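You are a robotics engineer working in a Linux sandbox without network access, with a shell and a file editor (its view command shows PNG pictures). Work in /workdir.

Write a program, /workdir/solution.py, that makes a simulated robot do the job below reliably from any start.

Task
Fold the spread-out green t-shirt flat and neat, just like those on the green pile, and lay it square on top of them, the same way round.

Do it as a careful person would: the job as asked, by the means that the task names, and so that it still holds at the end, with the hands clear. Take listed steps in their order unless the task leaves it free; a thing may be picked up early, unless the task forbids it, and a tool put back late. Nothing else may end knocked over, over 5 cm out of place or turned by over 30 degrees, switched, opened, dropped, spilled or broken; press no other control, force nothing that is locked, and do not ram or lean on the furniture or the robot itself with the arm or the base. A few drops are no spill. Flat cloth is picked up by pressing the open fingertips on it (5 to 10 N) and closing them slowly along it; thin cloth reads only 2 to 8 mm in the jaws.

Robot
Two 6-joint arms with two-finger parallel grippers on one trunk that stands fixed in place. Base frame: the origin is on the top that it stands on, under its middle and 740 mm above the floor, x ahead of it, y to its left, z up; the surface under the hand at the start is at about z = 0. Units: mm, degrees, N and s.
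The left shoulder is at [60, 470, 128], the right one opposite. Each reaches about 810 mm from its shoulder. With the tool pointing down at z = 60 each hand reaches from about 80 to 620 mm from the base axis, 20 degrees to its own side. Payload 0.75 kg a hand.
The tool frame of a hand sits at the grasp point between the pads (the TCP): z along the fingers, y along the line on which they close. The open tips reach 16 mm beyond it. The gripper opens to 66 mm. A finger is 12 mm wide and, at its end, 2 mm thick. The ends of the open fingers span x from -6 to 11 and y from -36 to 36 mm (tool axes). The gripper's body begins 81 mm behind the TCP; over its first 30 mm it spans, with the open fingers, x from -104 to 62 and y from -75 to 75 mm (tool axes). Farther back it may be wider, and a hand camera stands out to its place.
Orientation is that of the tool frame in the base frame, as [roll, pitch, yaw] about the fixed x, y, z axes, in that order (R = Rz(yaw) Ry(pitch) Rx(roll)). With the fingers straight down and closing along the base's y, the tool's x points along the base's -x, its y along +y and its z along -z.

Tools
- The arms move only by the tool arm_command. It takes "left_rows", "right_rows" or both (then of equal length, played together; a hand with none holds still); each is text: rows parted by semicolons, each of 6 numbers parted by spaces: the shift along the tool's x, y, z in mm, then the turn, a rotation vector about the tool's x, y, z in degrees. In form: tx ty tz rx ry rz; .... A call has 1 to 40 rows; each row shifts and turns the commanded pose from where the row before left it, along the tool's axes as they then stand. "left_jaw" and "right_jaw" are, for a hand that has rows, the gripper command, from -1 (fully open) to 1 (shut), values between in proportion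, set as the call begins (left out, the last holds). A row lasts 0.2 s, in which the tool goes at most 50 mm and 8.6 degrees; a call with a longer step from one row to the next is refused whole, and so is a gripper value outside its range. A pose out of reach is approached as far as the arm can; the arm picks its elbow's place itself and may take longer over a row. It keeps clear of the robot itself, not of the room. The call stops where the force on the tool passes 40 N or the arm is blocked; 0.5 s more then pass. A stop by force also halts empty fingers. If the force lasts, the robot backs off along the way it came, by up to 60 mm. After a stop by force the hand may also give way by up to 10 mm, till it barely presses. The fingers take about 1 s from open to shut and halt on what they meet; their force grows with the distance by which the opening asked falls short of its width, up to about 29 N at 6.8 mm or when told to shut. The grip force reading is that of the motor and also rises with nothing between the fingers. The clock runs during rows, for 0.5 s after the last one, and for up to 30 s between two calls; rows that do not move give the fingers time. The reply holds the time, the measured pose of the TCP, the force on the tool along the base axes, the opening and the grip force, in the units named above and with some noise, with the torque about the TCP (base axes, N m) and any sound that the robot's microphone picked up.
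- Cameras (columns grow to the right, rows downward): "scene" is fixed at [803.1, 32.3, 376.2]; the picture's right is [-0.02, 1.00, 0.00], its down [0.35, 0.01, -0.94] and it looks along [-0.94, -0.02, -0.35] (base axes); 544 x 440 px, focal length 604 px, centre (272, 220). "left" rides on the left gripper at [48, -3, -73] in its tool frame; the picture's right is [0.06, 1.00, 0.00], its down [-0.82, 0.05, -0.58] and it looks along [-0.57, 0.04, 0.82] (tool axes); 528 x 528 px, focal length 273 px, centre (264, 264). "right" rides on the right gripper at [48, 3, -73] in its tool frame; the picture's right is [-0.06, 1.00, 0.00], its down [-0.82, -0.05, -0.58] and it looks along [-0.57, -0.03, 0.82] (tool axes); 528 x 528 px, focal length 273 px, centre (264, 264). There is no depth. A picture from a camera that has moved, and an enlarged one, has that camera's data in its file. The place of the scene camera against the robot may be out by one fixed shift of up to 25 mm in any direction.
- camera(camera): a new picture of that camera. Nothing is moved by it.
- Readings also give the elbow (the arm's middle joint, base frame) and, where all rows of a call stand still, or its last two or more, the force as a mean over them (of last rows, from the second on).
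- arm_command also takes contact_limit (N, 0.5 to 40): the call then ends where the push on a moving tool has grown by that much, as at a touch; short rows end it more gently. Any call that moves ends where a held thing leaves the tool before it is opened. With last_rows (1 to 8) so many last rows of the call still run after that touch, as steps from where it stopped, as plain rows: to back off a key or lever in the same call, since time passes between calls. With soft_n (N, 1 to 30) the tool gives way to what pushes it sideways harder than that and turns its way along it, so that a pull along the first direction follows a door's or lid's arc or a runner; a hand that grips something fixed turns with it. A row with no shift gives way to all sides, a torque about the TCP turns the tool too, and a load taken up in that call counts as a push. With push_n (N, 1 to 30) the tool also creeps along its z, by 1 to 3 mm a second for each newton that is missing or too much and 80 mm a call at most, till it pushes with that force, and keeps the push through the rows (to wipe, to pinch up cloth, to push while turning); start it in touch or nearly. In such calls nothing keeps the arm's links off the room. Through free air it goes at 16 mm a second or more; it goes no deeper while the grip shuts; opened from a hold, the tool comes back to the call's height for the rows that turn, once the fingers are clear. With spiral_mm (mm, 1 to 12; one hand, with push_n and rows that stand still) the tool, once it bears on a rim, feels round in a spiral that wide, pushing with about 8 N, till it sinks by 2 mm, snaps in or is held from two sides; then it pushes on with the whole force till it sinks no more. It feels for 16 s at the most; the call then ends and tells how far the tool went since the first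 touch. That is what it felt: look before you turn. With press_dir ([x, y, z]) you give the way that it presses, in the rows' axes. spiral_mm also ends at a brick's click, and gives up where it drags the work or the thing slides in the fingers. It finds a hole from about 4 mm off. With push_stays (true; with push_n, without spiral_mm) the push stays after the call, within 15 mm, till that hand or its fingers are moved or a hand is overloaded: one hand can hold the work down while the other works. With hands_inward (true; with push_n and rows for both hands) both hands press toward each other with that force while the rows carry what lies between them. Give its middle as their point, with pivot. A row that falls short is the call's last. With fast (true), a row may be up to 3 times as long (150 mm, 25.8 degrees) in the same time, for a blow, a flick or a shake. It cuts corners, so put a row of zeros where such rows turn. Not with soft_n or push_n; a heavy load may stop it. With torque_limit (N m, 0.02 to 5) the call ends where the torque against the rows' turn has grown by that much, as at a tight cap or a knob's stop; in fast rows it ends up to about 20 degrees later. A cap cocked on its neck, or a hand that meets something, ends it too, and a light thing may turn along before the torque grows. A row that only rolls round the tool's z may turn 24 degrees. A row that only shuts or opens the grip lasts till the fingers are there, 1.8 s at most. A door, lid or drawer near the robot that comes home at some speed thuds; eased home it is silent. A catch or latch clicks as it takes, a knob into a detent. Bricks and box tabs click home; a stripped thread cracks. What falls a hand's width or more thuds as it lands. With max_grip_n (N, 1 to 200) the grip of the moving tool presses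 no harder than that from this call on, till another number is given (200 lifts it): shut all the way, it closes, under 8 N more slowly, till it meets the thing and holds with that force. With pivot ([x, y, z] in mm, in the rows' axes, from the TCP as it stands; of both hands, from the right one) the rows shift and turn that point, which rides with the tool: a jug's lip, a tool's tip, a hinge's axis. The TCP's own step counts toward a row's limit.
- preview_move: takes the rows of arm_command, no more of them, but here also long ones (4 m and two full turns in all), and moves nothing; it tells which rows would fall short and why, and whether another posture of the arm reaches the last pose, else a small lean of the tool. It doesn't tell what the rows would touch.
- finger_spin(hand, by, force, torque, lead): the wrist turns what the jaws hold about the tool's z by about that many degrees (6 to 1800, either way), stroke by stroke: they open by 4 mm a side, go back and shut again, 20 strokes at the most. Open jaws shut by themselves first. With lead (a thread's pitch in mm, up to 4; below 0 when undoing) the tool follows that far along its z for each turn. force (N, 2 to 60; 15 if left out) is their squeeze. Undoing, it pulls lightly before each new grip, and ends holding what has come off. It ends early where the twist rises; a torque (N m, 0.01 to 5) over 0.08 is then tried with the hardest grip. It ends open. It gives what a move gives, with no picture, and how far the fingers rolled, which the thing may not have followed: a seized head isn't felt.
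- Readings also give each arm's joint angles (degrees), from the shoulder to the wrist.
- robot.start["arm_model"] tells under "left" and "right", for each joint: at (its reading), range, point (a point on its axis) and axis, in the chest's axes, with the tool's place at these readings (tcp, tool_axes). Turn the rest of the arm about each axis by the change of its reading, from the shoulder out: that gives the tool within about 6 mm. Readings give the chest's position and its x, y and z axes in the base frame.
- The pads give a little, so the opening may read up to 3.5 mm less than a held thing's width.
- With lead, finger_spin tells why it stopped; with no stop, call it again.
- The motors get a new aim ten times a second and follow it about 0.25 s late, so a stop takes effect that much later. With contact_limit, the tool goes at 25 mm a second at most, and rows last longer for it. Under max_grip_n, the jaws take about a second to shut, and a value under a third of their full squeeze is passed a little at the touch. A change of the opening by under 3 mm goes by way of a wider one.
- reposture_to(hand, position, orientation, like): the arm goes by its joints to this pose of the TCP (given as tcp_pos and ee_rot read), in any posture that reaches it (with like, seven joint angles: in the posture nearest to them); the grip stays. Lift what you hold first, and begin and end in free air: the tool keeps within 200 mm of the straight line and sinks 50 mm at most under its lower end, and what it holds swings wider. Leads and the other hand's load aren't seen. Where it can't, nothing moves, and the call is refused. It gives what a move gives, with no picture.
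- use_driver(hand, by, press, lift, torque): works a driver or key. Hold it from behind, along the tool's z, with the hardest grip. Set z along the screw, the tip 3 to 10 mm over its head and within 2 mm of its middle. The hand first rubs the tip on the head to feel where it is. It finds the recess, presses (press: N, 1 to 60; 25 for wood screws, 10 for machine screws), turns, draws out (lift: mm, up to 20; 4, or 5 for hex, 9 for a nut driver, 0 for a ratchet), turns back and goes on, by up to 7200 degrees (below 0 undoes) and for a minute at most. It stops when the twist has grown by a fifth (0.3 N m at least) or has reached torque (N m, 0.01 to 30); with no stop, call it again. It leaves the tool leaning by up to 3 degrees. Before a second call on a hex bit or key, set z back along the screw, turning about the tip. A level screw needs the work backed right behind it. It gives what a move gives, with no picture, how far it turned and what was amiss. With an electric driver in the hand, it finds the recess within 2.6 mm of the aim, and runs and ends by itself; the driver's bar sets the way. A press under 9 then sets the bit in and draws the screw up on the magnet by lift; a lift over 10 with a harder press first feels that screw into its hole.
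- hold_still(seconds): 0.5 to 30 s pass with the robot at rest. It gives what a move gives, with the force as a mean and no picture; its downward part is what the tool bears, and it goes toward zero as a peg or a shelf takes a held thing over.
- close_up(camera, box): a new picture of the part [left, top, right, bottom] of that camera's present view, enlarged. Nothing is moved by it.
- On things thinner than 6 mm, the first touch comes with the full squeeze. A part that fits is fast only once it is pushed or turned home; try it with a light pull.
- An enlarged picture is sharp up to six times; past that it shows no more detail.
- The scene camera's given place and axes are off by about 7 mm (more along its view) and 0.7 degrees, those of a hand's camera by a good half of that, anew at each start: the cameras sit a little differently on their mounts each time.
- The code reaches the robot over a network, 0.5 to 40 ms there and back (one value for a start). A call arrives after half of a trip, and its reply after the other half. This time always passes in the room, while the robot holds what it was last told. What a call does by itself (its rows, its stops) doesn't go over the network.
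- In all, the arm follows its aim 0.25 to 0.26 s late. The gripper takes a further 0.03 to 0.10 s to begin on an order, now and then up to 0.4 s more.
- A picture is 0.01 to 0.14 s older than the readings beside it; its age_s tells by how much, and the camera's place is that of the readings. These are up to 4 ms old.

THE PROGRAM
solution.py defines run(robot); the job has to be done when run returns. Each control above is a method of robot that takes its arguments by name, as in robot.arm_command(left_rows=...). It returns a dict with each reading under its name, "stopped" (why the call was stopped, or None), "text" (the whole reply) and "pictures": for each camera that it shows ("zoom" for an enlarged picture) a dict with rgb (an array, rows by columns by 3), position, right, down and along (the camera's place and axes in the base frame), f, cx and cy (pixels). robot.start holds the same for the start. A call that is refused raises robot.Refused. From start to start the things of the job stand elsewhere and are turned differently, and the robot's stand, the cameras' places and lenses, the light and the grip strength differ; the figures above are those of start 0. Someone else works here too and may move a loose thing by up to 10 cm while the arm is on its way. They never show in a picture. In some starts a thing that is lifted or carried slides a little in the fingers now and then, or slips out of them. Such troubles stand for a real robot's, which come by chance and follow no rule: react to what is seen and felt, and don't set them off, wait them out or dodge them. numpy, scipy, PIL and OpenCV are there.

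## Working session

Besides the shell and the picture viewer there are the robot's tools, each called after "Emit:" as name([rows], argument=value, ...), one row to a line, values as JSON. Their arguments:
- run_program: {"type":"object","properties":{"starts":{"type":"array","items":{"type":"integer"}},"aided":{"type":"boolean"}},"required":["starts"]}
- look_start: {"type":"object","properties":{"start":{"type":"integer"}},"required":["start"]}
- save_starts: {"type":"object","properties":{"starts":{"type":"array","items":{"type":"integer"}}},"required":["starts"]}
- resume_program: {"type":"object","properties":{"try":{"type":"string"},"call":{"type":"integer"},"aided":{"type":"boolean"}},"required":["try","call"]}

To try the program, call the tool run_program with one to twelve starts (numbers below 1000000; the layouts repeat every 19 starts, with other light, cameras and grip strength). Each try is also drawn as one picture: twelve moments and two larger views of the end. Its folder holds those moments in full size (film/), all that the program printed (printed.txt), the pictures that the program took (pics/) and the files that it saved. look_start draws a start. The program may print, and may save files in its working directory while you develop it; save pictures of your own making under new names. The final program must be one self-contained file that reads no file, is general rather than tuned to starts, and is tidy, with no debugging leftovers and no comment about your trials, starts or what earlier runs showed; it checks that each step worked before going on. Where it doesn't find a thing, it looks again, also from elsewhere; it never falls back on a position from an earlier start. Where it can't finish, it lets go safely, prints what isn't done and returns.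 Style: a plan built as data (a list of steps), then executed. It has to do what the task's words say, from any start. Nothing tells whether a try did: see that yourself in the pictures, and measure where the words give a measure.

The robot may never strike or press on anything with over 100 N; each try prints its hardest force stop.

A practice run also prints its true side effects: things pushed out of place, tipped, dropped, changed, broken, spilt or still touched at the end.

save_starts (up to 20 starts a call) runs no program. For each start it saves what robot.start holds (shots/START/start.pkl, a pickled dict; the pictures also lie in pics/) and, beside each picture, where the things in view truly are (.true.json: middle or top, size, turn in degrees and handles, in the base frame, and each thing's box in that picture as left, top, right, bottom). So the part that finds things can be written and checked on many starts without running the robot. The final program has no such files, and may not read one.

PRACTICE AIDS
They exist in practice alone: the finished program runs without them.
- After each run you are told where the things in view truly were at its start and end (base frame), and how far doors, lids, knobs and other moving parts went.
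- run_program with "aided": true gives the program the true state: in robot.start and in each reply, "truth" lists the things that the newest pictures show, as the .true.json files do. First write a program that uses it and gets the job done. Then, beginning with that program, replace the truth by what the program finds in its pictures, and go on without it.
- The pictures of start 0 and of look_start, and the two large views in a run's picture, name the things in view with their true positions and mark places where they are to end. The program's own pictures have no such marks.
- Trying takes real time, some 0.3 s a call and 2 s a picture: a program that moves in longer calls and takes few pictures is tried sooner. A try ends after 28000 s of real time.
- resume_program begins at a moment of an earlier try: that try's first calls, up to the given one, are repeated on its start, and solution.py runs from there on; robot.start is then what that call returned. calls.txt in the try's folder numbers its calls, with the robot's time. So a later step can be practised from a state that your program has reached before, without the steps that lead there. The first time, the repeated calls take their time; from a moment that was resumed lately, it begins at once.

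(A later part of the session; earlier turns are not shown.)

```bash
cd /workdir; cat > dev/skew.py <<'E'
import sys,re,glob,numpy as np
np.set_printoptions(precision=2,suppress=True,linewidth=200)
R=[]
for d in sorted(sum([glob.glob(f'/workdir/runs/{a}_start*') for a in sys.argv[1:]],[])):
    N=open(d+'/notes.txt').read()
    m=re.findall(r'LOOK laid ONPILE top \S+ pile \[.*?\] (\S+) neck \[(\S+) (\S+)\] corners (\[\[.*?\]\]) hem (\[\[.*?\]\])',N)
    if not m: continue
    c=np.array(eval(m[0][3].replace(' ',','))); c=c[np.argsort(-c[:,0])]; fold=c[:2][np.argsort(c[:2,1])]; rear=c[2:][np.argsort(c[2:,1])]; hem=np.array(eval(m[0][4].replace(' ',',')))
    fin=[rear[:,1].mean()-fold[:,1].mean(),float(m[0][2])-fold[:,1].mean(),hem[:,1].mean()-fold[:,1].mean(),fold[0,0]-fold[1,0]]
    out=[]
    for name,A in (('bundle',np.array([[-1,0],[0,-1]])),('turned',np.array([[0,1],[-1,0]]))):
        n,o,t=re.findall(r'LOOK '+name+r' .*?neck (\[.*?\]) own (\[\[.*?\]\]) corners (\[\[.*?\]\])',N)[-1]; n=np.array(eval(n))[:2]@A.T; t=np.array(eval(t))[:,:2]@A.T; o=np.array(eval(o))[:2,:2]@A.T
        t=t[np.argsort(-t[:,0])]; f=t[:2][np.argsort(t[:2,1])]; out+=[t[2:,1].mean()-f[:,1].mean(),n[1]-f[:,1].mean(),o[:,1].mean()-f[:,1].mean(),f[0,0]-f[1,0]]
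    s=re.findall(r'shut t=\S+ \| l \[(\S+) (\S+) .*? r \[(\S+) (\S+) ',N)[-1]; pin=float(s[3])-float(s[1])
    s=re.findall(r'down t=\S+ \| l \[(\S+) (\S+) .*? r \[(\S+) (\S+) ',N)[-1]; dn=float(s[2])-float(s[0])
    pa=float(re.findall(r'\] pile \[.*?\] (\S+)',N)[2]); R.append(out+[pin,dn,pa-float(m[0][0])]+fin)
    print(d[-12:],'bundle',np.round(out[:4]),'turned',np.round(out[4:]),f'pinch {pin:4.0f} down {dn:4.0f} ang {pa:4.1f} {m[0][0]:>3} final',np.round(fin))
R=np.array(R); print('mean',R.mean(0).round(1)); print('std ',R.std(0).round(1)); print(np.corrcoef(R.T)[-4:-1])
E
python3 dev/skew.py 035 036;  python3 dev/skew.py 036 | tail -5
```

```text
035_start191 bundle [  3.   8.   3. -12.] turned [-12.  -3.  -8.   5.] pinch    5 down    2 ang  1.8   1 final [-15. -15. -10.  14.]
035_start192 bundle [ 4. 16.  4. -1.] turned [-2. 12.  2. -7.] pinch   -8 down    2 ang  3.1   2 final [ 3.  4.  5. -7.]
035_start193 bundle [-22. -16.  -0.  14.] turned [-7.  5. 11. -3.] pinch    3 down    6 ang  2.6   1 final [-20. -12.  -0.   7.]
035_start194 bundle [ 1. -6.  1.  7.] turned [-3. -2.  0.  6.] pinch    6 down    3 ang  2.6  -1 final [-14. -20.  -4.  21.]
035_start195 bundle [ 2.  4.  5. -9.] turned [-14. -12. -12.   1.] pinch   14 down    5 ang  3.5   3 final [-10.  -7.  -8.   1.]
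035_start196 bundle [10. -4. -6. -3.] turned [-18. -18. -19.   3.] pinch   19 down    4 ang  2.6   1 final [-11.  -1. -12.   6.]
035_start197 bundle [12.  2.  0. -2.] turned [-15.  -6. -16.   8.] pinch   16 down    6 ang  2.7   2 final [ -6. -12.   4.  -1.]
035_start198 bundle [ 2. -0.  8. -6.] turned [-6. -8. -0. -3.] pinch    4 down   -1 ang  0.9   1 final [-8. -7.  2. -6.]
035_start199 bundle [-32. -23. -16.  23.] turned [-16. -12.  -5.   9.] pinch   14 down    9 ang  3.3   2 final [-14. -14.  -2.   7.]
035_start200 bundle [ -2.  20.   7. -15.] turned [-20.   4.  -8.   7.] pinch   -1 down    1 ang  0.8   0 final [-11.  -2.   0.   5.]
035_start201 bundle [-15.  -2.   1.  -2.] turned [-18.   0.  -8.  -3.] pinch    2 down   12 ang  4.8   4 final [-26. -20. -13.   8.]
035_start202 bundle [-8. -2. -2.  1.] turned [ 0. 10.  4. -9.] pinch   -2 down   -1 ang  1.2   0 final [-6. -0. -4. 10.]
036_start203 bundle [-16. -12.  -8.   2.] turned [-18. -12. -13.   3.] pinch    7 down    2 ang  3.5   2 final [-6. -2. -1. -4.]
036_start205 bundle [ 0. -6.  8. -5.] turned [ 4.  4. 11. -7.] pinch    2 down   -4 ang  1.8   1 final [ 6. -3. 14.  1.]
036_start206 bundle [-6. 22. 11. -4.] turned [-14.  11.   4.   4.] pinch   16 down    4 ang  3.6   2 final [18. 22. 22. -6.]
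036_start207 bundle [-1.  6.  2. -1.] turned [-18. -16. -17.   3.] pinch   15 down    6 ang  3.5   3 final [-15. -16.  -2.  -1.]
036_start208 bundle [-2. -2. -3. -7.] turned [-16. -12. -17.   7.] pinch   17 down    3 ang  2.7   4 final [ 2.  8.  8. -4.]
036_start209 bundle [-12.  -6.   0.  14.] turned [-16. -10.  -6.   8.] pinch   11 down   -2 ang  1.8   2 final [-6.  2.  4.  5.]
036_start210 bundle [-0. -4. -4.  1.] turned [-8. -2. -2. -5.] pinch   -1 down   -5 ang  0.9   0 final [-6. -6. -6.  4.]
036_start211 bundle [1. 9. 6. 4.] turned [ 2.  7.  6. -6.] pinch   -3 down   -6 ang  0.9   2 final [ 18.  14.  20. -10.]
036_start212 bundle [-14.  -4.  -1.   7.] turned [-4.  0.  2. -1.] pinch    4 down   -9 ang  0.0   0 final [  5.   9.  18. -11.]
036_start213 bundle [-12. -10.  -9.  12.] turned [  6.   1.   8. -10.] pinch    1 down   -4 ang  0.9   2 final [ 0. -8.  6. -6.]
036_start214 bundle [-4.  4.  3. -4.] turned [0. 8. 6. 0.] pinch   10 down   -3 ang  2.5   2 final [ 14.  19.  20. -19.]
mean [-4.7 -0.4  0.4  0.6 -9.3 -2.2 -3.4  0.4  6.5  1.4  0.7 -4.7 -2.8  2.8  0.6]
std  [10.  10.6  6.1  8.8  8.2  8.8  9.2  5.8  7.4  5.1  1.  11.2 11.4 10.1  8.8]
[[ 0.19  0.38  0.31 -0.08  0.49  0.46  0.42 -0.23 -0.05 -0.61 -0.36  1.    0.89  0.9  -0.73]
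 [ 0.1   0.44  0.3  -0.16  0.23  0.42  0.27 -0.11  0.03 -0.5  -0.34  0.89  1.    0.79 -0.71]
 [-0.02  0.27  0.33  0.08  0.47  0.49  0.52 -0.15 -0.04 -0.54 -0.36  0.9   0.79  1.   -0.74]]
mean [-5.9 -0.4  0.4  1.7 -7.5 -1.9 -1.7 -0.4  7.2 -1.6  0.2  2.7  3.6  9.5 -4.6]
std  [ 5.9  9.4  6.   6.6  9.2  8.9  9.8  5.7  6.7  4.6  1.  10.2 11.3  9.5  6.7]
[[ 0.19  0.57  0.58 -0.27  0.5   0.87  0.67 -0.21 -0.12 -0.27 -0.07  1.    0.88  0.92 -0.64]
 [ 0.    0.58  0.5  -0.25  0.12  0.65  0.36  0.22  0.2  -0.1   0.    0.88  1.    0.83 -0.63]
 [ 0.09  0.56  0.65 -0.19  0.49  0.79  0.64 -0.12 -0.01 -0.28 -0.11  0.92  0.83  1.   -0.7 ]]
```

```bash
cd /workdir; wc -l dev/*.py; cat dev/steps.py
```

```text
    21 dev/clear.py
    15 dev/cmp.py
   469 dev/core.py
   476 dev/core_v1.py
   466 dev/core_v2.py
    70 dev/devlog.py
    60 dev/dry.py
    33 dev/ends.py
     4 dev/exp.py
    50 dev/fit1.py
    44 dev/fit2.py
     9 dev/flaps.py
    27 dev/lag.py
    24 dev/lag2.py
    87 dev/lib0.py
    18 dev/limits.py
    23 dev/looks.py
    12 dev/mont.py
    30 dev/ortho.py
    14 dev/overlay.py
    14 dev/path.py
    17 dev/replay.py
    38 dev/search1.py
    38 dev/search2.py
    14 dev/see.py
     9 dev/shots.py
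    18 dev/skew.py
     7 dev/stat.py
   694 dev/steps.py
   514 dev/steps_v10.py
   560 dev/steps_v11.py
   541 dev/steps_v12.py
   447 dev/steps_v2.py
   461 dev/steps_v3.py
   478 dev/steps_v4.py
   485 dev/steps_v5.py
   499 dev/steps_v6.py
   453 dev/steps_v7.py
   462 dev/steps_v8.py
   512 dev/steps_v9.py
    16 dev/t_print.py
     9 dev/t_top.py
    10 dev/tops.py
    54 dev/views.py
    16 dev/vis.py
  8318 total
def fit_outline(points, polygon, frame, turning=True):
    """The frame near the given one in which the points lie best on the polygon."""
    def moved(x):
        return Frame(frame.origin + x[:2], frame.angle + 0.3 * x[2] * turning)

    def misses(x):
        return np.r_[edge_distance(moved(x - 100).local(points), polygon), 0.01 * (x - 100)]

    x = np.full(3, 100.0)
    for spread in (25.0, 5.0):
        x = least_squares(misses, x, loss="cauchy", f_scale=spread).x
    return moved(x - 100)


def middle_of(points):
    return np.array(cv2.minAreaRect(np.float32(points))[0])


def extreme(points, way):
    return points[np.argmax(points @ np.asarray(way, float))]


def edge_at(points, through, way):
    """The last of the outline's points on the line that runs through a point in a way."""
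    way = unit(way)
    near = points[np.abs((points - through) @ [-way[1], way[0]]) < 2.5]
    if not len(near):
        raise Trouble("the cloth does not lie where it should")
    return extreme(near, way)


def middle_line(points, stations):
    """How far to the left the middle between an outline's sides lies at these places along it."""
    return np.mean([edge_at(points, (u, 0), (0, side))[1] for u in stations for side in (1, -1)])


# ---------------------------------------------------------------- looking

# Fingertip place, yaw and lean of the left hand for looking; the right hand mirrors them.
SURVEY = [((200, 350, 170), -140, (25, -30)),
          ((460, 320, 210), -120, (15, 0)),
          ((450, 330, 190), -90, (-20, -40)),
          ((190, 210, 180), -90, (35, 10)),
          ((190, 340, 190), -20, (-30, -25)),
          ((190, 340, 380), -10, (0, -25))]
OVERVIEW = [((400, 165, 350), -175, (33, 0)), ((230, 165, 350), -175, (33, 0))]


def look_pose(hand, place, yaw, lean):
    side = SIDE[hand]
    return np.array(place) * [1, side, 1], tool(side * yaw, np.array(lean) * [1, side])


def look_from(hands, stations):
    views = []
    for station in stations:
        hands.travel({hand: look_pose(hand, *station) for hand in HANDS}, **jaws(HANDS, FULL_OPENING))
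        views += [View(hands, hand) for hand in HANDS]
    return views


def look_down_on(hands, place):
    """Views of the left hand: one at a slant, then straight down on both sides of a place."""
    side = 1 if place[1] > 300 else -1
    slant = at(place - [0, side * 215], 190), tool(side * 90)
    hands.travel({"left": slant, "right": aside("right")}, **jaws(HANDS, FULL_OPENING))
    views = [View(hands, "left")]
    for yaw in (side * 90.0, -side * 90.0):
        frame = tool(yaw, -35 * direction(yaw))
        poses = [(at(place - 110 * direction(yaw), z), frame) for z in range(370, 200, -20)]
        poses = [pose for pose in poses if hands.posture("left", pose) is not None]
        if not poses:
            raise Trouble("the pile is out of reach")
        hands.travel({"left": poses[0]}, **jaws(["left"], FULL_OPENING))
        views.append(View(hands, "left"))
    return views


def find_print(views, near):
    """The height at which the views agree on the print of a shirt, and the print's points."""
    grid = near + (np.stack(np.indices((160, 160)), -1) - 80) * 1.5
    masks = [cv2.GaussianBlur(np.float32(view.print), (0, 0), 1.0) for view in views]

    def seen_at(z):
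        points = np.dstack([grid, np.full(grid.shape[:2], z)])
        return np.array([view.sample(mask, points) for view, mask in zip(views, masks)])

    def agreement(z):
        seen = seen_at(z)
        return seen.min(0).sum() / (seen.max(0).sum() + 1)

    height = max(np.arange(16.0, 150.0), key=agreement)
    points = grid[seen_at(height).min(0) > 0.3]
    if len(points) < 80:
        raise Trouble("no folded shirt shows its print there")
    return height, points


class Pile:
    """The top of the pile: u runs from its middle toward the fold, away from the collar."""

    def __init__(self, views, near):
        self.top, self.print = find_print(views, near)
        mark = self.print.mean(0)
        patches = TopView(views[1:], self.top - 8, 1.5, agreement=0.9).patches()
        patches = [line for line in patches if cv2.pointPolygonTest(np.float32(line), tuple(mark), False) > 0]
        if not patches:
            raise Trouble("the pile's outline is not clear")
        middle, _, angle = cv2.minAreaRect(np.float32(patches[0]))
        angle = max(angle + np.arange(-360, 360, 90), key=lambda a: direction(a) @ (mark - middle))
        self.frame = Frame(middle, (angle + 180) % 360 - 180)
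        self.length, self.width = np.ptp(self.frame.local(patches[0]), axis=0)
        if not (150 < self.length < 300 and 130 < self.width < 260):
            raise Trouble("what was taken for the pile is not the size of a folded shirt")

    def box(self, margin):
        corners = np.array([[1, 1], [1, -1], [-1, -1], [-1, 1]]) * (np.array([self.length, self.width]) / 2 + margin)
        return np.array([at(corner, z) for corner in self.frame.world(corners) for z in (0, self.top)])


# ---------------------------------------------------------------- handling cloth

# A pinch across the cloth's edge: the inner finger lands a bite inside it, the outer one on the table.
# With scoop the hand moves that far inward as it shuts, so that the outer finger does all the gathering.
Grip = namedtuple("Grip", "edge inward yaw opening bite lean z scoop", defaults=(0.0, CLOTH_Z, 0.0))
# Where a pinched edge is laid, over what height and with what swing away from the trunk, and the hand's pose there.
Lay = namedtuple("Lay", "end height yaw lean swing", defaults=(0.0, 0.0))
# Shares of the way and of the height: an arc lifts a flap clear, a roll keeps what lies on it shut in.
ARC = [(0.06, 0.25), (0.28, 0.75), (0.5, 1.0), (0.72, 0.8), (0.94, 0.3), (1.0, 0.0)]
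ROLL = [(0.04, 0.5), (0.22, 0.95), (0.5, 1.0), (0.78, 0.85), (0.96, 0.35), (1.0, 0.0)]
PRESS = 7.0
TRUNK_CLEARANCE = 95.0
EMPTY = 0.7


def lean_of(frame):
    return np.degrees(np.arccos(min(1.0, -frame[2, 2]))) * frame[:2, 2] / max(np.hypot(*frame[:2, 2]), 1e-6)


def reaching(hands, hand, place, yaw, lean=(0.0, 0.0), level=False):
    """The tool pose at a place, leaning out no more than the arm needs to reach it.

    With level, the lean keeps both fingertips at one height."""
    shoulder = hands.arms[hand].shoulder
    outward = unit((place - shoulder)[:2])
    if level and abs(direction(yaw) @ outward) > 0.5:
        outward = direction(yaw) * np.sign(direction(yaw) @ outward)
    for extra in np.arange(0.0, 80.0, 0.5):
        frame = tool(yaw, np.asarray(lean) + extra * outward)
        if np.linalg.norm(place - WRIST_TO_TIP * frame[:, 2] - shoulder) < EASY_REACH:
            return np.asarray(place, float), frame
    raise Trouble(f"the {hand} hand cannot reach {np.round(place)}")


def move(hands, *stages, **options):
    """Leads the hands through stages, each of which gives a pose for every moving hand."""
    hands.follow({hand: [stage[hand] for stage in stages] for hand in stages[0]}, **options)


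def grip_pose(hands, hand, grip, height):
    place = at(grip.edge + grip.inward * (grip.bite - grip.opening / 2), grip.z + height)
    return reaching(hands, hand, place, grip.yaw, grip.lean * direction(grip.yaw), level=height < 40)


def sighted(view, grip, outline):
    """The grip moved onto the edge that a close view shows, if the cloth still lies as it did."""
    points = view.on_plane(view.edge_pixels(), grip.z)
    across = (points - grip.edge) @ grip.inward
    beside = (points - grip.edge) @ [-grip.inward[1], grip.inward[0]]
    close = across[(np.abs(beside) < 6) & (np.abs(across) < 20)]
    known = outline[np.linalg.norm(outline - grip.edge, axis=1) < 70]
    note(None, f"sighted {view.arm.hand} n {len(close)} miss {np.median(cKDTree(points).query(known)[0]):.1f} shift {np.median(close) if len(close) else 99:.1f}")
    if not len(close) or np.median(cKDTree(points).query(known)[0]) > 25:
        raise Trouble("the shirt has been moved")
    return grip._replace(edge=grip.edge + np.median(close) * grip.inward)


def hover(hands, grips):
    """Brings the open fingertips close over the grips, making up for how far the arms fall short."""
    above = {hand: grip_pose(hands, hand, grip, 26) for hand, grip in grips.items()}
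    openings = {key: value for hand, grip in grips.items() for key, value in jaws([hand], grip.opening).items()}
    move(hands, above, speed=100.0, **openings)
    close = {}
    for hand, grip in grips.items():
        place, frame = grip_pose(hands, hand, grip, 9)
        shortfall = np.clip(above[hand][0] - hands.tip(hand)[0], -10, [10, 10, 4])
        close[hand] = place + shortfall - 8 * frame[:, 2] * [1, 1, 0], frame
    move(hands, close, speed=60.0)


def press_and_shut(hands, hand, grip):
    """Gives the point of the cloth on which the inner fingertip came down."""
    press = dict(push_n=PRESS, press_dir=[float(-z) for z in hands.tip(hand)[1][2]])
    for _ in range(5):
        hands.stay([hand], 6, **press)
        if hands.reading[hand + "_contact_force"][2] > PRESS:
            break
    held = hands.tip(hand)[0][:2] + grip.inward * grip.opening / 2
    if grip.scoop:
        hands.settle_aim(hand)
        place, frame = hands.aimed_tip(hand)
        path = [(place + at(grip.inward * grip.scoop * share, 0), frame) for share in (0.5, 1.0, 1.0, 1.0, 1.0)]
        hands.follow({hand: path}, **press, **jaws([hand], 0))
    else:
        hands.stay([hand], 2, **press, **jaws([hand], 0))
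    hands.settle_aim(hand)
    note(hands, "shut")
    check_held(hands, [hand])
    return held


def pinch(job, grips):
    """Pinches the cloth's edge with both hands, deeper at each new attempt; gives the points held."""
    hands = job.hands
    hands.travel({hand: grip_pose(hands, hand, grips[hand], 70) for hand in HANDS}, **jaws(HANDS, FULL_OPENING))
    deeper = 5.0 * job.attempt
    grips = {hand: sighted(job.view(hand), grip, job.outline)._replace(opening=grip.opening + deeper, bite=grip.bite + deeper)
             for hand, grip in grips.items()}
    hover(hands, grips)
    held = {hand: press_and_shut(hands, hand, grip) for hand, grip in grips.items()}
    hands.trail = [{hand: (hands.aimed_tip(hand)[0] + 15 * UP, hands.aimed_tip(hand)[1]) for hand in HANDS}]
    return held


def check_held(hands, holding):
    for hand in holding:
        if hands.reading[hand + "_width"] < EMPTY:
            raise Trouble(f"the {hand} hand holds no cloth")


def carry(hands, *stages, **options):
    move(hands, *stages, **options)
    hands.trail += stages
    check_held(hands, HANDS)


def steer(hands, *stages, **options):
    """Carries from stage to stage, making up for how far the soft arms trail sideways."""
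    for stage in stages:
        lags = np.array([hands.aimed_tip(hand)[0] - hands.tip(hand)[0] for hand in HANDS])[:, :2]
        across = unit((stage["left"][0] - stage["right"][0])[:2])
        lags = np.clip(lags - np.outer((lags - lags.mean(0)) @ across, across), -25, 25)
        ahead = {hand: (stage[hand][0] + at(lag, 0), stage[hand][1]) for hand, lag in zip(HANDS, lags)}
        carry(hands, ahead, **options)


def let_go(hands, opening, away, lean_kept=1.0):
    """Opens the jaws a little, draws them off the cloth's edge and lifts them."""
    note(hands, "down")
    hands.trail = []
    hands.stay(HANDS, 1, **jaws(HANDS, opening))
    stages = [{}, {}]
    for hand in HANDS:
        place, frame = hands.aimed_tip(hand)
        lean = lean_of(frame)
        yaw = heading(-(turn([-lean[1], lean[0], 0.0]) @ frame)[:, 0])
        for stage, height, share in zip(stages, (22, 80), (1.0, lean_kept)):
            stage[hand] = reaching(hands, hand, place + at(away, height), yaw, share * lean)
    move(hands, *stages)


def back_out(hands):
    """Takes what is still held back the way it came, lets it go and lifts the hands off it."""
    trail, hands.trail = hands.trail, []
    if trail:
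        move(hands, *trail[::-1], speed=110.0)
    hands.stay(HANDS, 1, **jaws(HANDS, FULL_OPENING))
    for hand in HANDS:
        place, frame = hands.aimed_tip(hand)
        if place[2] < 120:
            move(hands, {hand: (at(place, 130), frame)})


def fold_over(hands, grips, lays, arc, low, away):
    """Takes the pinched edge over to where it is to lie and lets it go."""
    starts = {hand: hands.tip(hand)[0][:2] for hand in HANDS}
    leans = {hand: lean_of(hands.aimed_tip(hand)[1]) @ direction(grips[hand].yaw) for hand in HANDS}

    def pose(hand, share, lift):
        grip, lay = grips[hand], lays[hand]
        place = starts[hand] + share * (lay.end - starts[hand])
        place[0] += lay.swing * np.interp(share, (0.28, 0.72, 0.94, 1.0), (0, 1, 0.8, 0))
        yaw = grip.yaw + share * (lay.yaw - grip.yaw)
        lean = (leans[hand] + share * (lay.lean - leans[hand])) * direction(yaw)
        lean[0] = min(lean[0], (place[0] - TRUNK_CLEARANCE) / 3.7)
        return reaching(hands, hand, at(place, CLOTH_Z + low * share + lift * lay.height), yaw, lean)

    stages = [{hand: pose(hand, *point) for hand in HANDS} for point in arc]
    carry(hands, *stages[:2], speed=110.0)
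    carry(hands, *stages[2:], speed=110.0)
    let_go(hands, 24, away * unit(sum(lays[hand].end - starts[hand] for hand in HANDS)))


class Tow:
    """Both hands hold the folded shirt by the ends of its cross fold and draw it along."""

    def __init__(self, job, line):
        """Line is 0 if the left hand takes the shirt's left corner, and -180 if it takes the right one."""
        hands, frame, points = job.hands, job.frame, job.points()
        self.hands, self.line, self.length = hands, line, np.ptp(points[:, 0])
        middle = middle_line(points, points[:, 0].max() - np.array([40, 60, 80]))
        self.grips = {}
        for hand, side in SIDE.items():
            corner = side * direction(line)[0]
            edge = edge_at(points, (0, middle + corner * (job.pile.width / 2 - TOW_INSET)), (1, 0))
            lean = 22.0 if corner > 0 else -12.0
            self.grips[hand] = Grip(frame.world(edge), job.way(180), frame.angle - 90, 56, 38, lean, 12.0, 25.0)
< truncated lines 355-437 >
...      return pile
            except Trouble as trouble:
                reason = trouble
        raise reason

    def accept(self, frame, outline, level):
        self.frame, self.outline, self.level = frame, outline, level

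    def find_again(self):
        """Finds the pile and the shirt afresh, and makes sure that the shirt has kept its shape."""
        if self.pile is None or self.outline is None:
            return
        self.pile = self.see_pile(self.pile.frame.origin)
        shape, outline = self.points()[::6], self.see_shirt(self.level)
        guess = Frame(self.frame.origin + middle_of(outline) - middle_of(self.outline), self.frame.angle)
        frame = fit_outline(outline[::3], shape, guess)
        note(None, f"again {np.percentile(np.abs(edge_distance(frame.local(outline), shape)), [50, 80, 95])}")
        if np.percentile(np.abs(edge_distance(frame.local(outline), shape)), 80) > 20:
            raise Trouble("the shirt has lost its shape")
        self.accept(frame, outline, self.level)


def survey(job):
    """Finds the spread shirt, the errors of the arms and the pile; each new attempt looks from higher up."""
    stations = [(np.add(place, [0, 0, 20 * job.attempt]), yaw, lean) for place, yaw, lean in SURVEY]
    views = look_from(job.hands, stations)
    frame, job.half, fits = calibrate(job.hands.arms, views)
    note(job.hands, f"fits {fits}")
    if np.sort(fits)[-2] > 3.0:
        raise Trouble("the views of the shirt do not agree")
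    corners = frame.world(whole(job.half))
    top = TopView(views, 30.0, 4.0, agreement=0.7)
    top.erase(corners, 30.0)
    patches = top.patches()
    if not patches:
        raise Trouble("the pile is not to be seen")
    job.pile = job.see_pile(middle_of(patches[0]))
    sides = zip(corners, np.roll(corners, -1, 0))
    job.accept(frame, np.vstack([np.linspace(a, b, 200, endpoint=False) for a, b in sides]), CLOTH_Z)


def face_down_frame(job):
    """Where the shirt is to lie face down: clear of the trunk and of the pile."""
    return Frame((NECK_X, min(0.0, job.pile.box(0)[:, 1].min() - PILE_GAP - job.half[HEM_CORNER, 1])), 0.0)


def turn_over(job):
    """Hangs the shirt from its shoulders and lays it face down with the collar toward the robot."""
    hands, shirt = job.hands, job.frame
    top_edge = job.half[CUFF_TOP:NECK_PEAK][::-1]
    v = job.half[HEM_CORNER, 1] + 29
    u = np.interp(v, top_edge[:, 1], top_edge[:, 0])
    held = pinch(job, {hand: Grip(shirt.world([u, side * v]), job.way(180 + side * 12), shirt.angle - side * 78, 40, 27)
                       for hand, side in SIDE.items()})
    span = np.linalg.norm(held["left"] - held["right"]) / 2
    start = (held["left"] + held["right"]) / 2
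    end = face_down_frame(job).world([job.length - u, 0])

    def stage(x, z, lean, share=1.0, taut=8.0):
        line = Frame((x, start[1] + share * (end[1] - start[1])), (1 - share) * shirt.angle)
        return {hand: reaching(hands, hand, at(line.world([0, side * (span + taut)]), z), line.angle - side * 90, (lean, 0))
                for hand, side in SIDE.items()}

    carry(hands, stage(start[0] + 10, 50, 0, 0.0, 0.0))
    carry(hands, stage(start[0], 200, 25, 0.4), stage(start[0] + 20, 330, 50), stage(end[0] + u + 30, u + 25, 72))
    carry(hands, stage(end[0] + u / 2 + 50, u / 2 + 20, 45), stage(end[0] + 60, 50, 25), stage(end[0] + 5, 30, 25))
    carry(hands, stage(end[0], 12, 25, taut=-3.0), speed=80.0)
    let_go(hands, 30, (-24, 0))


def check_face_down(job):
    """Sets the frame on the middle line of the face-down shirt."""
    outline, shape = job.see_shirt(CLOTH_Z), whole(job.half) * [-1, 1] + [job.length, 0]
    note(job.hands, "LOOK flipped")
    points = outline[::3]
    body = fit_outline(points, shape, face_down_frame(job))
    local = body.local(points)
    note(None, f"face down {body.origin} {body.angle:.1f} miss {np.percentile(np.abs(edge_distance(local, shape)), [50, 80, 95])}")
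    if np.percentile(np.abs(edge_distance(local, shape)), 80) > 35:
        raise Trouble("the shirt does not lie spread face down")
    collar = fit_outline(points[(local[:, 0] < 90) & (np.abs(local[:, 1]) < 150)], shape, body, False)
    hem = fit_outline(points[local[:, 0] > job.length - 120], shape, body, False)
    neck = body.world(np.clip(body.local(collar.origin), -10, 10))
    job.accept(Frame(neck, heading(hem.world([job.length - 60, 0]) - neck)), outline, CLOTH_Z)


def fold_side(job, hand):
    """Folds a side with its sleeve onto the back: the near hand takes the hem, the other one the sleeve."""
    hands, frame, points = job.hands, job.frame, job.points()
    side, other, line = SIDE[hand], HANDS[hand == "left"], job.pile.width / 2
    hem = edge_at(points, extreme(points, (1, side)) - [18, 0], (0, side))
    widest = min(job.half[CUFF_TOP, 1] - 32, (side * points[:, 1]).max() - 18)
    for v in np.linspace(widest, line, 45):
        sleeve = edge_at(points, (0, side * v), (-1, 0))
        if np.linalg.norm(frame.world(sleeve) - hands.arms[other].shoulder[:2]) < FAR_REACH:
            break
    grips = {hand: Grip(frame.world(hem), job.way(-side * 90), frame.angle, 36, 23),
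             other: Grip(frame.world(sleeve), job.way(-side * 18), frame.angle + side * 72, 38, 25)}
    held = pinch(job, grips)

    def lay(holder, allowance, twist=0.0, lean=0.0, swing=0.0):
        u, v = frame.local(held[holder]) * [1, side]
        end = frame.world([u, side * (2 * line + allowance - v)])
        return Lay(end, 0.92 * (v - line), grips[holder].yaw - side * twist, lean, swing)

    fold_over(hands, grips, {hand: lay(hand, HEM_ALLOWANCE), other: lay(other, SLEEVE_ALLOWANCE, 130, 32, 35)}, ARC, 16, 8)


def check_side(job, hand):
    """Follows the shirt by the half that was not touched."""
    side, outline = SIDE[hand], job.see_shirt(6.0)
    note(job.hands, "LOOK side0" if hand == "left" else "LOOK side1")
    frame = fit_outline(outline[side * job.frame.local(outline)[:, 1] < -20][::3], job.points()[::6], job.frame)
    note(None, f"slid {job.frame.local(frame.origin)} {frame.angle - job.frame.angle:.1f} over {(side * frame.local(outline)[:, 1]).max():.0f} edges {[[round(s * edge_at(frame.local(outline), (u, 0), (0, s))[1]) for u in range(40, 400, 54)] for s in (1, -1)]}")
    if abs((side * frame.local(outline)[:, 1]).max() - job.pile.width / 2) > 45:
        raise Trouble(f"the {hand} side does not lie folded in")
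    job.accept(frame, outline, 6.0)


def collar_frame(job):
    """Where the collar is to lie once the upper half is folded over, facing the cross fold."""
    middle = middle_line(job.points(), job.length - np.array([60, 100, 140]))
    return Frame(job.frame.world([2 * job.pile.length + CROSS_ALLOWANCE, middle]), job.frame.angle + 180)


def fold_top(job):
    """Rolls the upper half over the lower one, which brings the print and the collar on top."""
    frame, points, collar = job.frame, job.points(), collar_frame(job)
    grips = {}
    for hand, side in SIDE.items():
        shoulder = edge_at(points, (0, edge_at(points, (50, 0), (0, side))[1] - side * 16), (-1, 0))
        grips[hand] = Grip(frame.world(shoulder), job.way(-side * 15), frame.angle - side * 105, 50, 36, 30, 6.0)
    held = pinch(job, grips)
    middle, lays = middle_line(points, (50, 80, 110)) - 7, {}
    for hand, side in SIDE.items():
        u, v = frame.local(held[hand])
        lays[hand] = Lay(collar.world([u, middle - v - side * 4]), ROLL_HEIGHT, frame.angle - side * 78, 30)
    fold_over(job.hands, grips, lays, ROLL, 26, 20)


def check_folded(job, frame, level):
    """The shirt has to lie in this frame and be of about the size of those on the pile."""
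    outline = job.see_shirt(level)
    note(job.hands, "LOOK bundle" if level < 13 else "LOOK turned")
    note(None, f"size {np.ptp(frame.local(outline), axis=0)} mid {frame.local(middle_of(outline))}")
    if np.abs(np.ptp(frame.local(outline), axis=0) - [job.pile.length, job.pile.width]).max() > 65:
        raise Trouble("the shirt is not folded to the size of the others")
    job.accept(frame, outline, level)


def check_top(job):
    check_folded(job, collar_frame(job), 12.0)


def turn_sideways(job):
    """Draws the folded shirt flat through a quarter turn, as far as the hands can go round each other."""
    tow = Tow(job, -180)
    start = tow.start
    first, last = start.world([15, 0]), SIDEWAYS.world([-35, 0])
    carry(job.hands, tow.stage(start.origin, start.angle, 26, taut=0.0), tow.stage(first, start.angle, 26), speed=60.0)
    turning = zip(np.linspace(first, last, 21), np.linspace(start.angle, SIDEWAYS.angle - 5, 21))
    carry(job.hands, *[tow.stage(place, angle, 26) for place, angle in turning][1:], speed=60.0)
    tow.set_down(SIDEWAYS, 24, 0)


def check_sideways(job):
    check_folded(job, Frame(SIDEWAYS.world([-job.pile.length, 0]), SIDEWAYS.angle), 14.0)


def slide_pile(job, goal):
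    """Pushes the pile sideways by its lowest shirt until its middle is at the goal."""
    hands, pile, hand = job.hands, job.pile, "left"
    side = np.sign(goal.origin[1] - pile.frame.origin[1])

    def stage(frame, gap, z):
        way = side * frame.axes[1]
        return {hand: reaching(hands, hand, at(frame.origin - way * (pile.width / 2 + gap), z), heading(way), 27 * way)}

    hands.travel({**stage(pile.frame, 40, 130), "right": aside("right")}, **jaws(HANDS, FULL_OPENING))
    move(hands, stage(pile.frame, 35, 30), speed=100.0)
    z = 10 + np.clip(30 - hands.tip(hand)[0][2], 0, 12)
    move(hands, stage(pile.frame, 30, z), stage(pile.frame, 5, z), stage(goal, 5, z), speed=60.0)
    move(hands, stage(goal, 35, z + 10), stage(goal, 45, 150))


def draw_pile_in(job):
    """Brings the pile to where both hands reach over it."""
    job.pile = job.see_pile(job.pile.frame.origin)
    job.pile_home = job.pile_home or job.pile.frame
    slide_pile(job, Frame((job.pile_home.origin[0], PILE_WITHIN_REACH), job.pile_home.angle))


def check_pile_in(job):
    job.pile = job.see_pile(np.array([job.pile_home.origin[0], PILE_WITHIN_REACH]))
    if abs(job.pile.frame.origin[1] - PILE_WITHIN_REACH) > 25:
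        raise Trouble("the pile has not come within reach")


def lay_on_pile(job):
    """Lifts the fold, leads the shirt round in front of the pile and draws it up onto the top."""
    hands, pile = job.hands, job.pile
    tow = Tow(job, 0)
    target = Frame(pile.frame.world([pile.length / 2, SHIFT]), pile.frame.angle + SKEW)
    start, z = tow.start, tow.length - 75

    def along(u, v, height, angle=0.0, lean=0.0):
        """A stage measured from the middle of the pile's near edge."""
        return tow.stage(target.world([u - pile.length, v]), target.angle + angle, height, lean)

    lifted, beside = start.world([-0.7 * z, 0]), target.world([-50 - pile.length, -165])
    carry(hands, tow.stage(start.origin, start.angle, 40, taut=0.0),
          tow.stage(start.world([-0.35 * z, 0]), start.angle, 0.7 * z), tow.stage(lifted, start.angle, z), speed=130.0)
    carry(hands, tow.stage((lifted + beside) / 2, (start.angle + target.angle) / 2, z), along(-50, -165, z, -3),
          along(-50, SWERVE, z, -SWERVE_TURN), speed=100.0)
    scene(hands, 'h2')
    steer(hands, along(-35, 0, z), along(30, 0, z), along(110, 0, pile.top + 85), speed=90.0)
    scene(hands, 'h3')
    steer(hands, along(pile.length - 45, 0, pile.top + 60, lean=15), speed=90.0)
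    tow.set_down(target, pile.top + 26, 15)


def check_on_pile(job):
    pile = job.pile
    laid = job.see_pile(pile.frame.origin)
    note(job.hands, "LOOK laid")
    profile(job, "laid")
    shift = pile.frame.local(laid.print).mean(0) - pile.frame.local(pile.print).mean(0)
    note(None, f"END height {laid.top - pile.top} print shift {shift}")
    if laid.top < pile.top + 12:
        raise Trouble("the shirt does not lie on the pile")
    job.outline = None
    if np.linalg.norm(shift) > 40 or direction(laid.frame.angle) @ pile.frame.axes[0] < 0.9:
        print("The shirt lies on the pile, but not square on it.")


def put_pile_back(job):
    if job.pile_home is not None and np.linalg.norm(job.pile.frame.origin - job.pile_home.origin) > 25:
        slide_pile(job, Frame(job.pile_home.origin, job.pile_home.angle + 3))


def check_pile_back(job):
    job.pile.frame = Frame(job.see_pile(job.pile_home.origin).frame.origin, job.pile_home.angle)
    note(job.hands, "LOOK end")
    if np.linalg.norm(job.pile.frame.origin - job.pile_home.origin) > 30:
        raise Trouble("the pile is not back in its place")


def clear_hands(job):
    job.hands.travel({hand: aside(hand) for hand in HANDS}, **jaws(HANDS, FULL_OPENING))


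# ---------------------------------------------------------------- the plan

Step = namedtuple("Step", "name act check", defaults=(None,))
ATTEMPTS = 3

PLAN = [Step("find the shirt and the pile", survey),
        Step("turn the shirt face down", turn_over, check_face_down),
        Step("fold the left side in", partial(fold_side, hand="left"), partial(check_side, hand="left")),
        Step("fold the right side in", partial(fold_side, hand="right"), partial(check_side, hand="right")),
        Step("fold the upper half over", fold_top, check_top),
        Step("turn the folded shirt sideways", turn_sideways, check_sideways),
        Step("draw the pile within reach", draw_pile_in, check_pile_in),
        Step("lay the shirt on the pile", lay_on_pile, check_on_pile),
        Step("put the pile back", put_pile_back, check_pile_back),
        Step("take the hands clear", clear_hands)]


def perform(job, step, troubles):
    """Does a step and checks it; after a mishap it backs out, looks again and tries anew."""
    for job.attempt in range(ATTEMPTS):
        if job.attempt:
            back_out(job.hands)
            job.find_again()
        try:
            step.act(job)
            if step.check:
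                step.check(job)
            return
        except troubles as trouble:
            print(f"While trying to {step.name}: {trouble}.")
            note(job.hands, f"RETRY {trouble}")
    raise Trouble(f"{ATTEMPTS} attempts failed")


def give_up(job, troubles):
    """Lets go and leaves the pile in its place, as far as that can be done."""
    for action in (lambda: back_out(job.hands), lambda: job.hands.stay(HANDS, 1, **jaws(HANDS, FULL_OPENING)),
                   lambda: put_pile_back(job), lambda: clear_hands(job)):
        try:
            action()
        except troubles as trouble:
            print(f"While giving up: {trouble}.")


def run(robot):
    job, troubles = Job(Hands(robot)), (Trouble, robot.Refused)
    for number, step in enumerate(PLAN):
        try:
            perform(job, step, troubles)
        except troubles as trouble:
            give_up(job, troubles)
            print(f"Gave up, as {trouble}. Not done: " + "; ".join(left.name for left in PLAN[number:]) + ".")
            return
    print("The shirt lies folded on the pile.")
```

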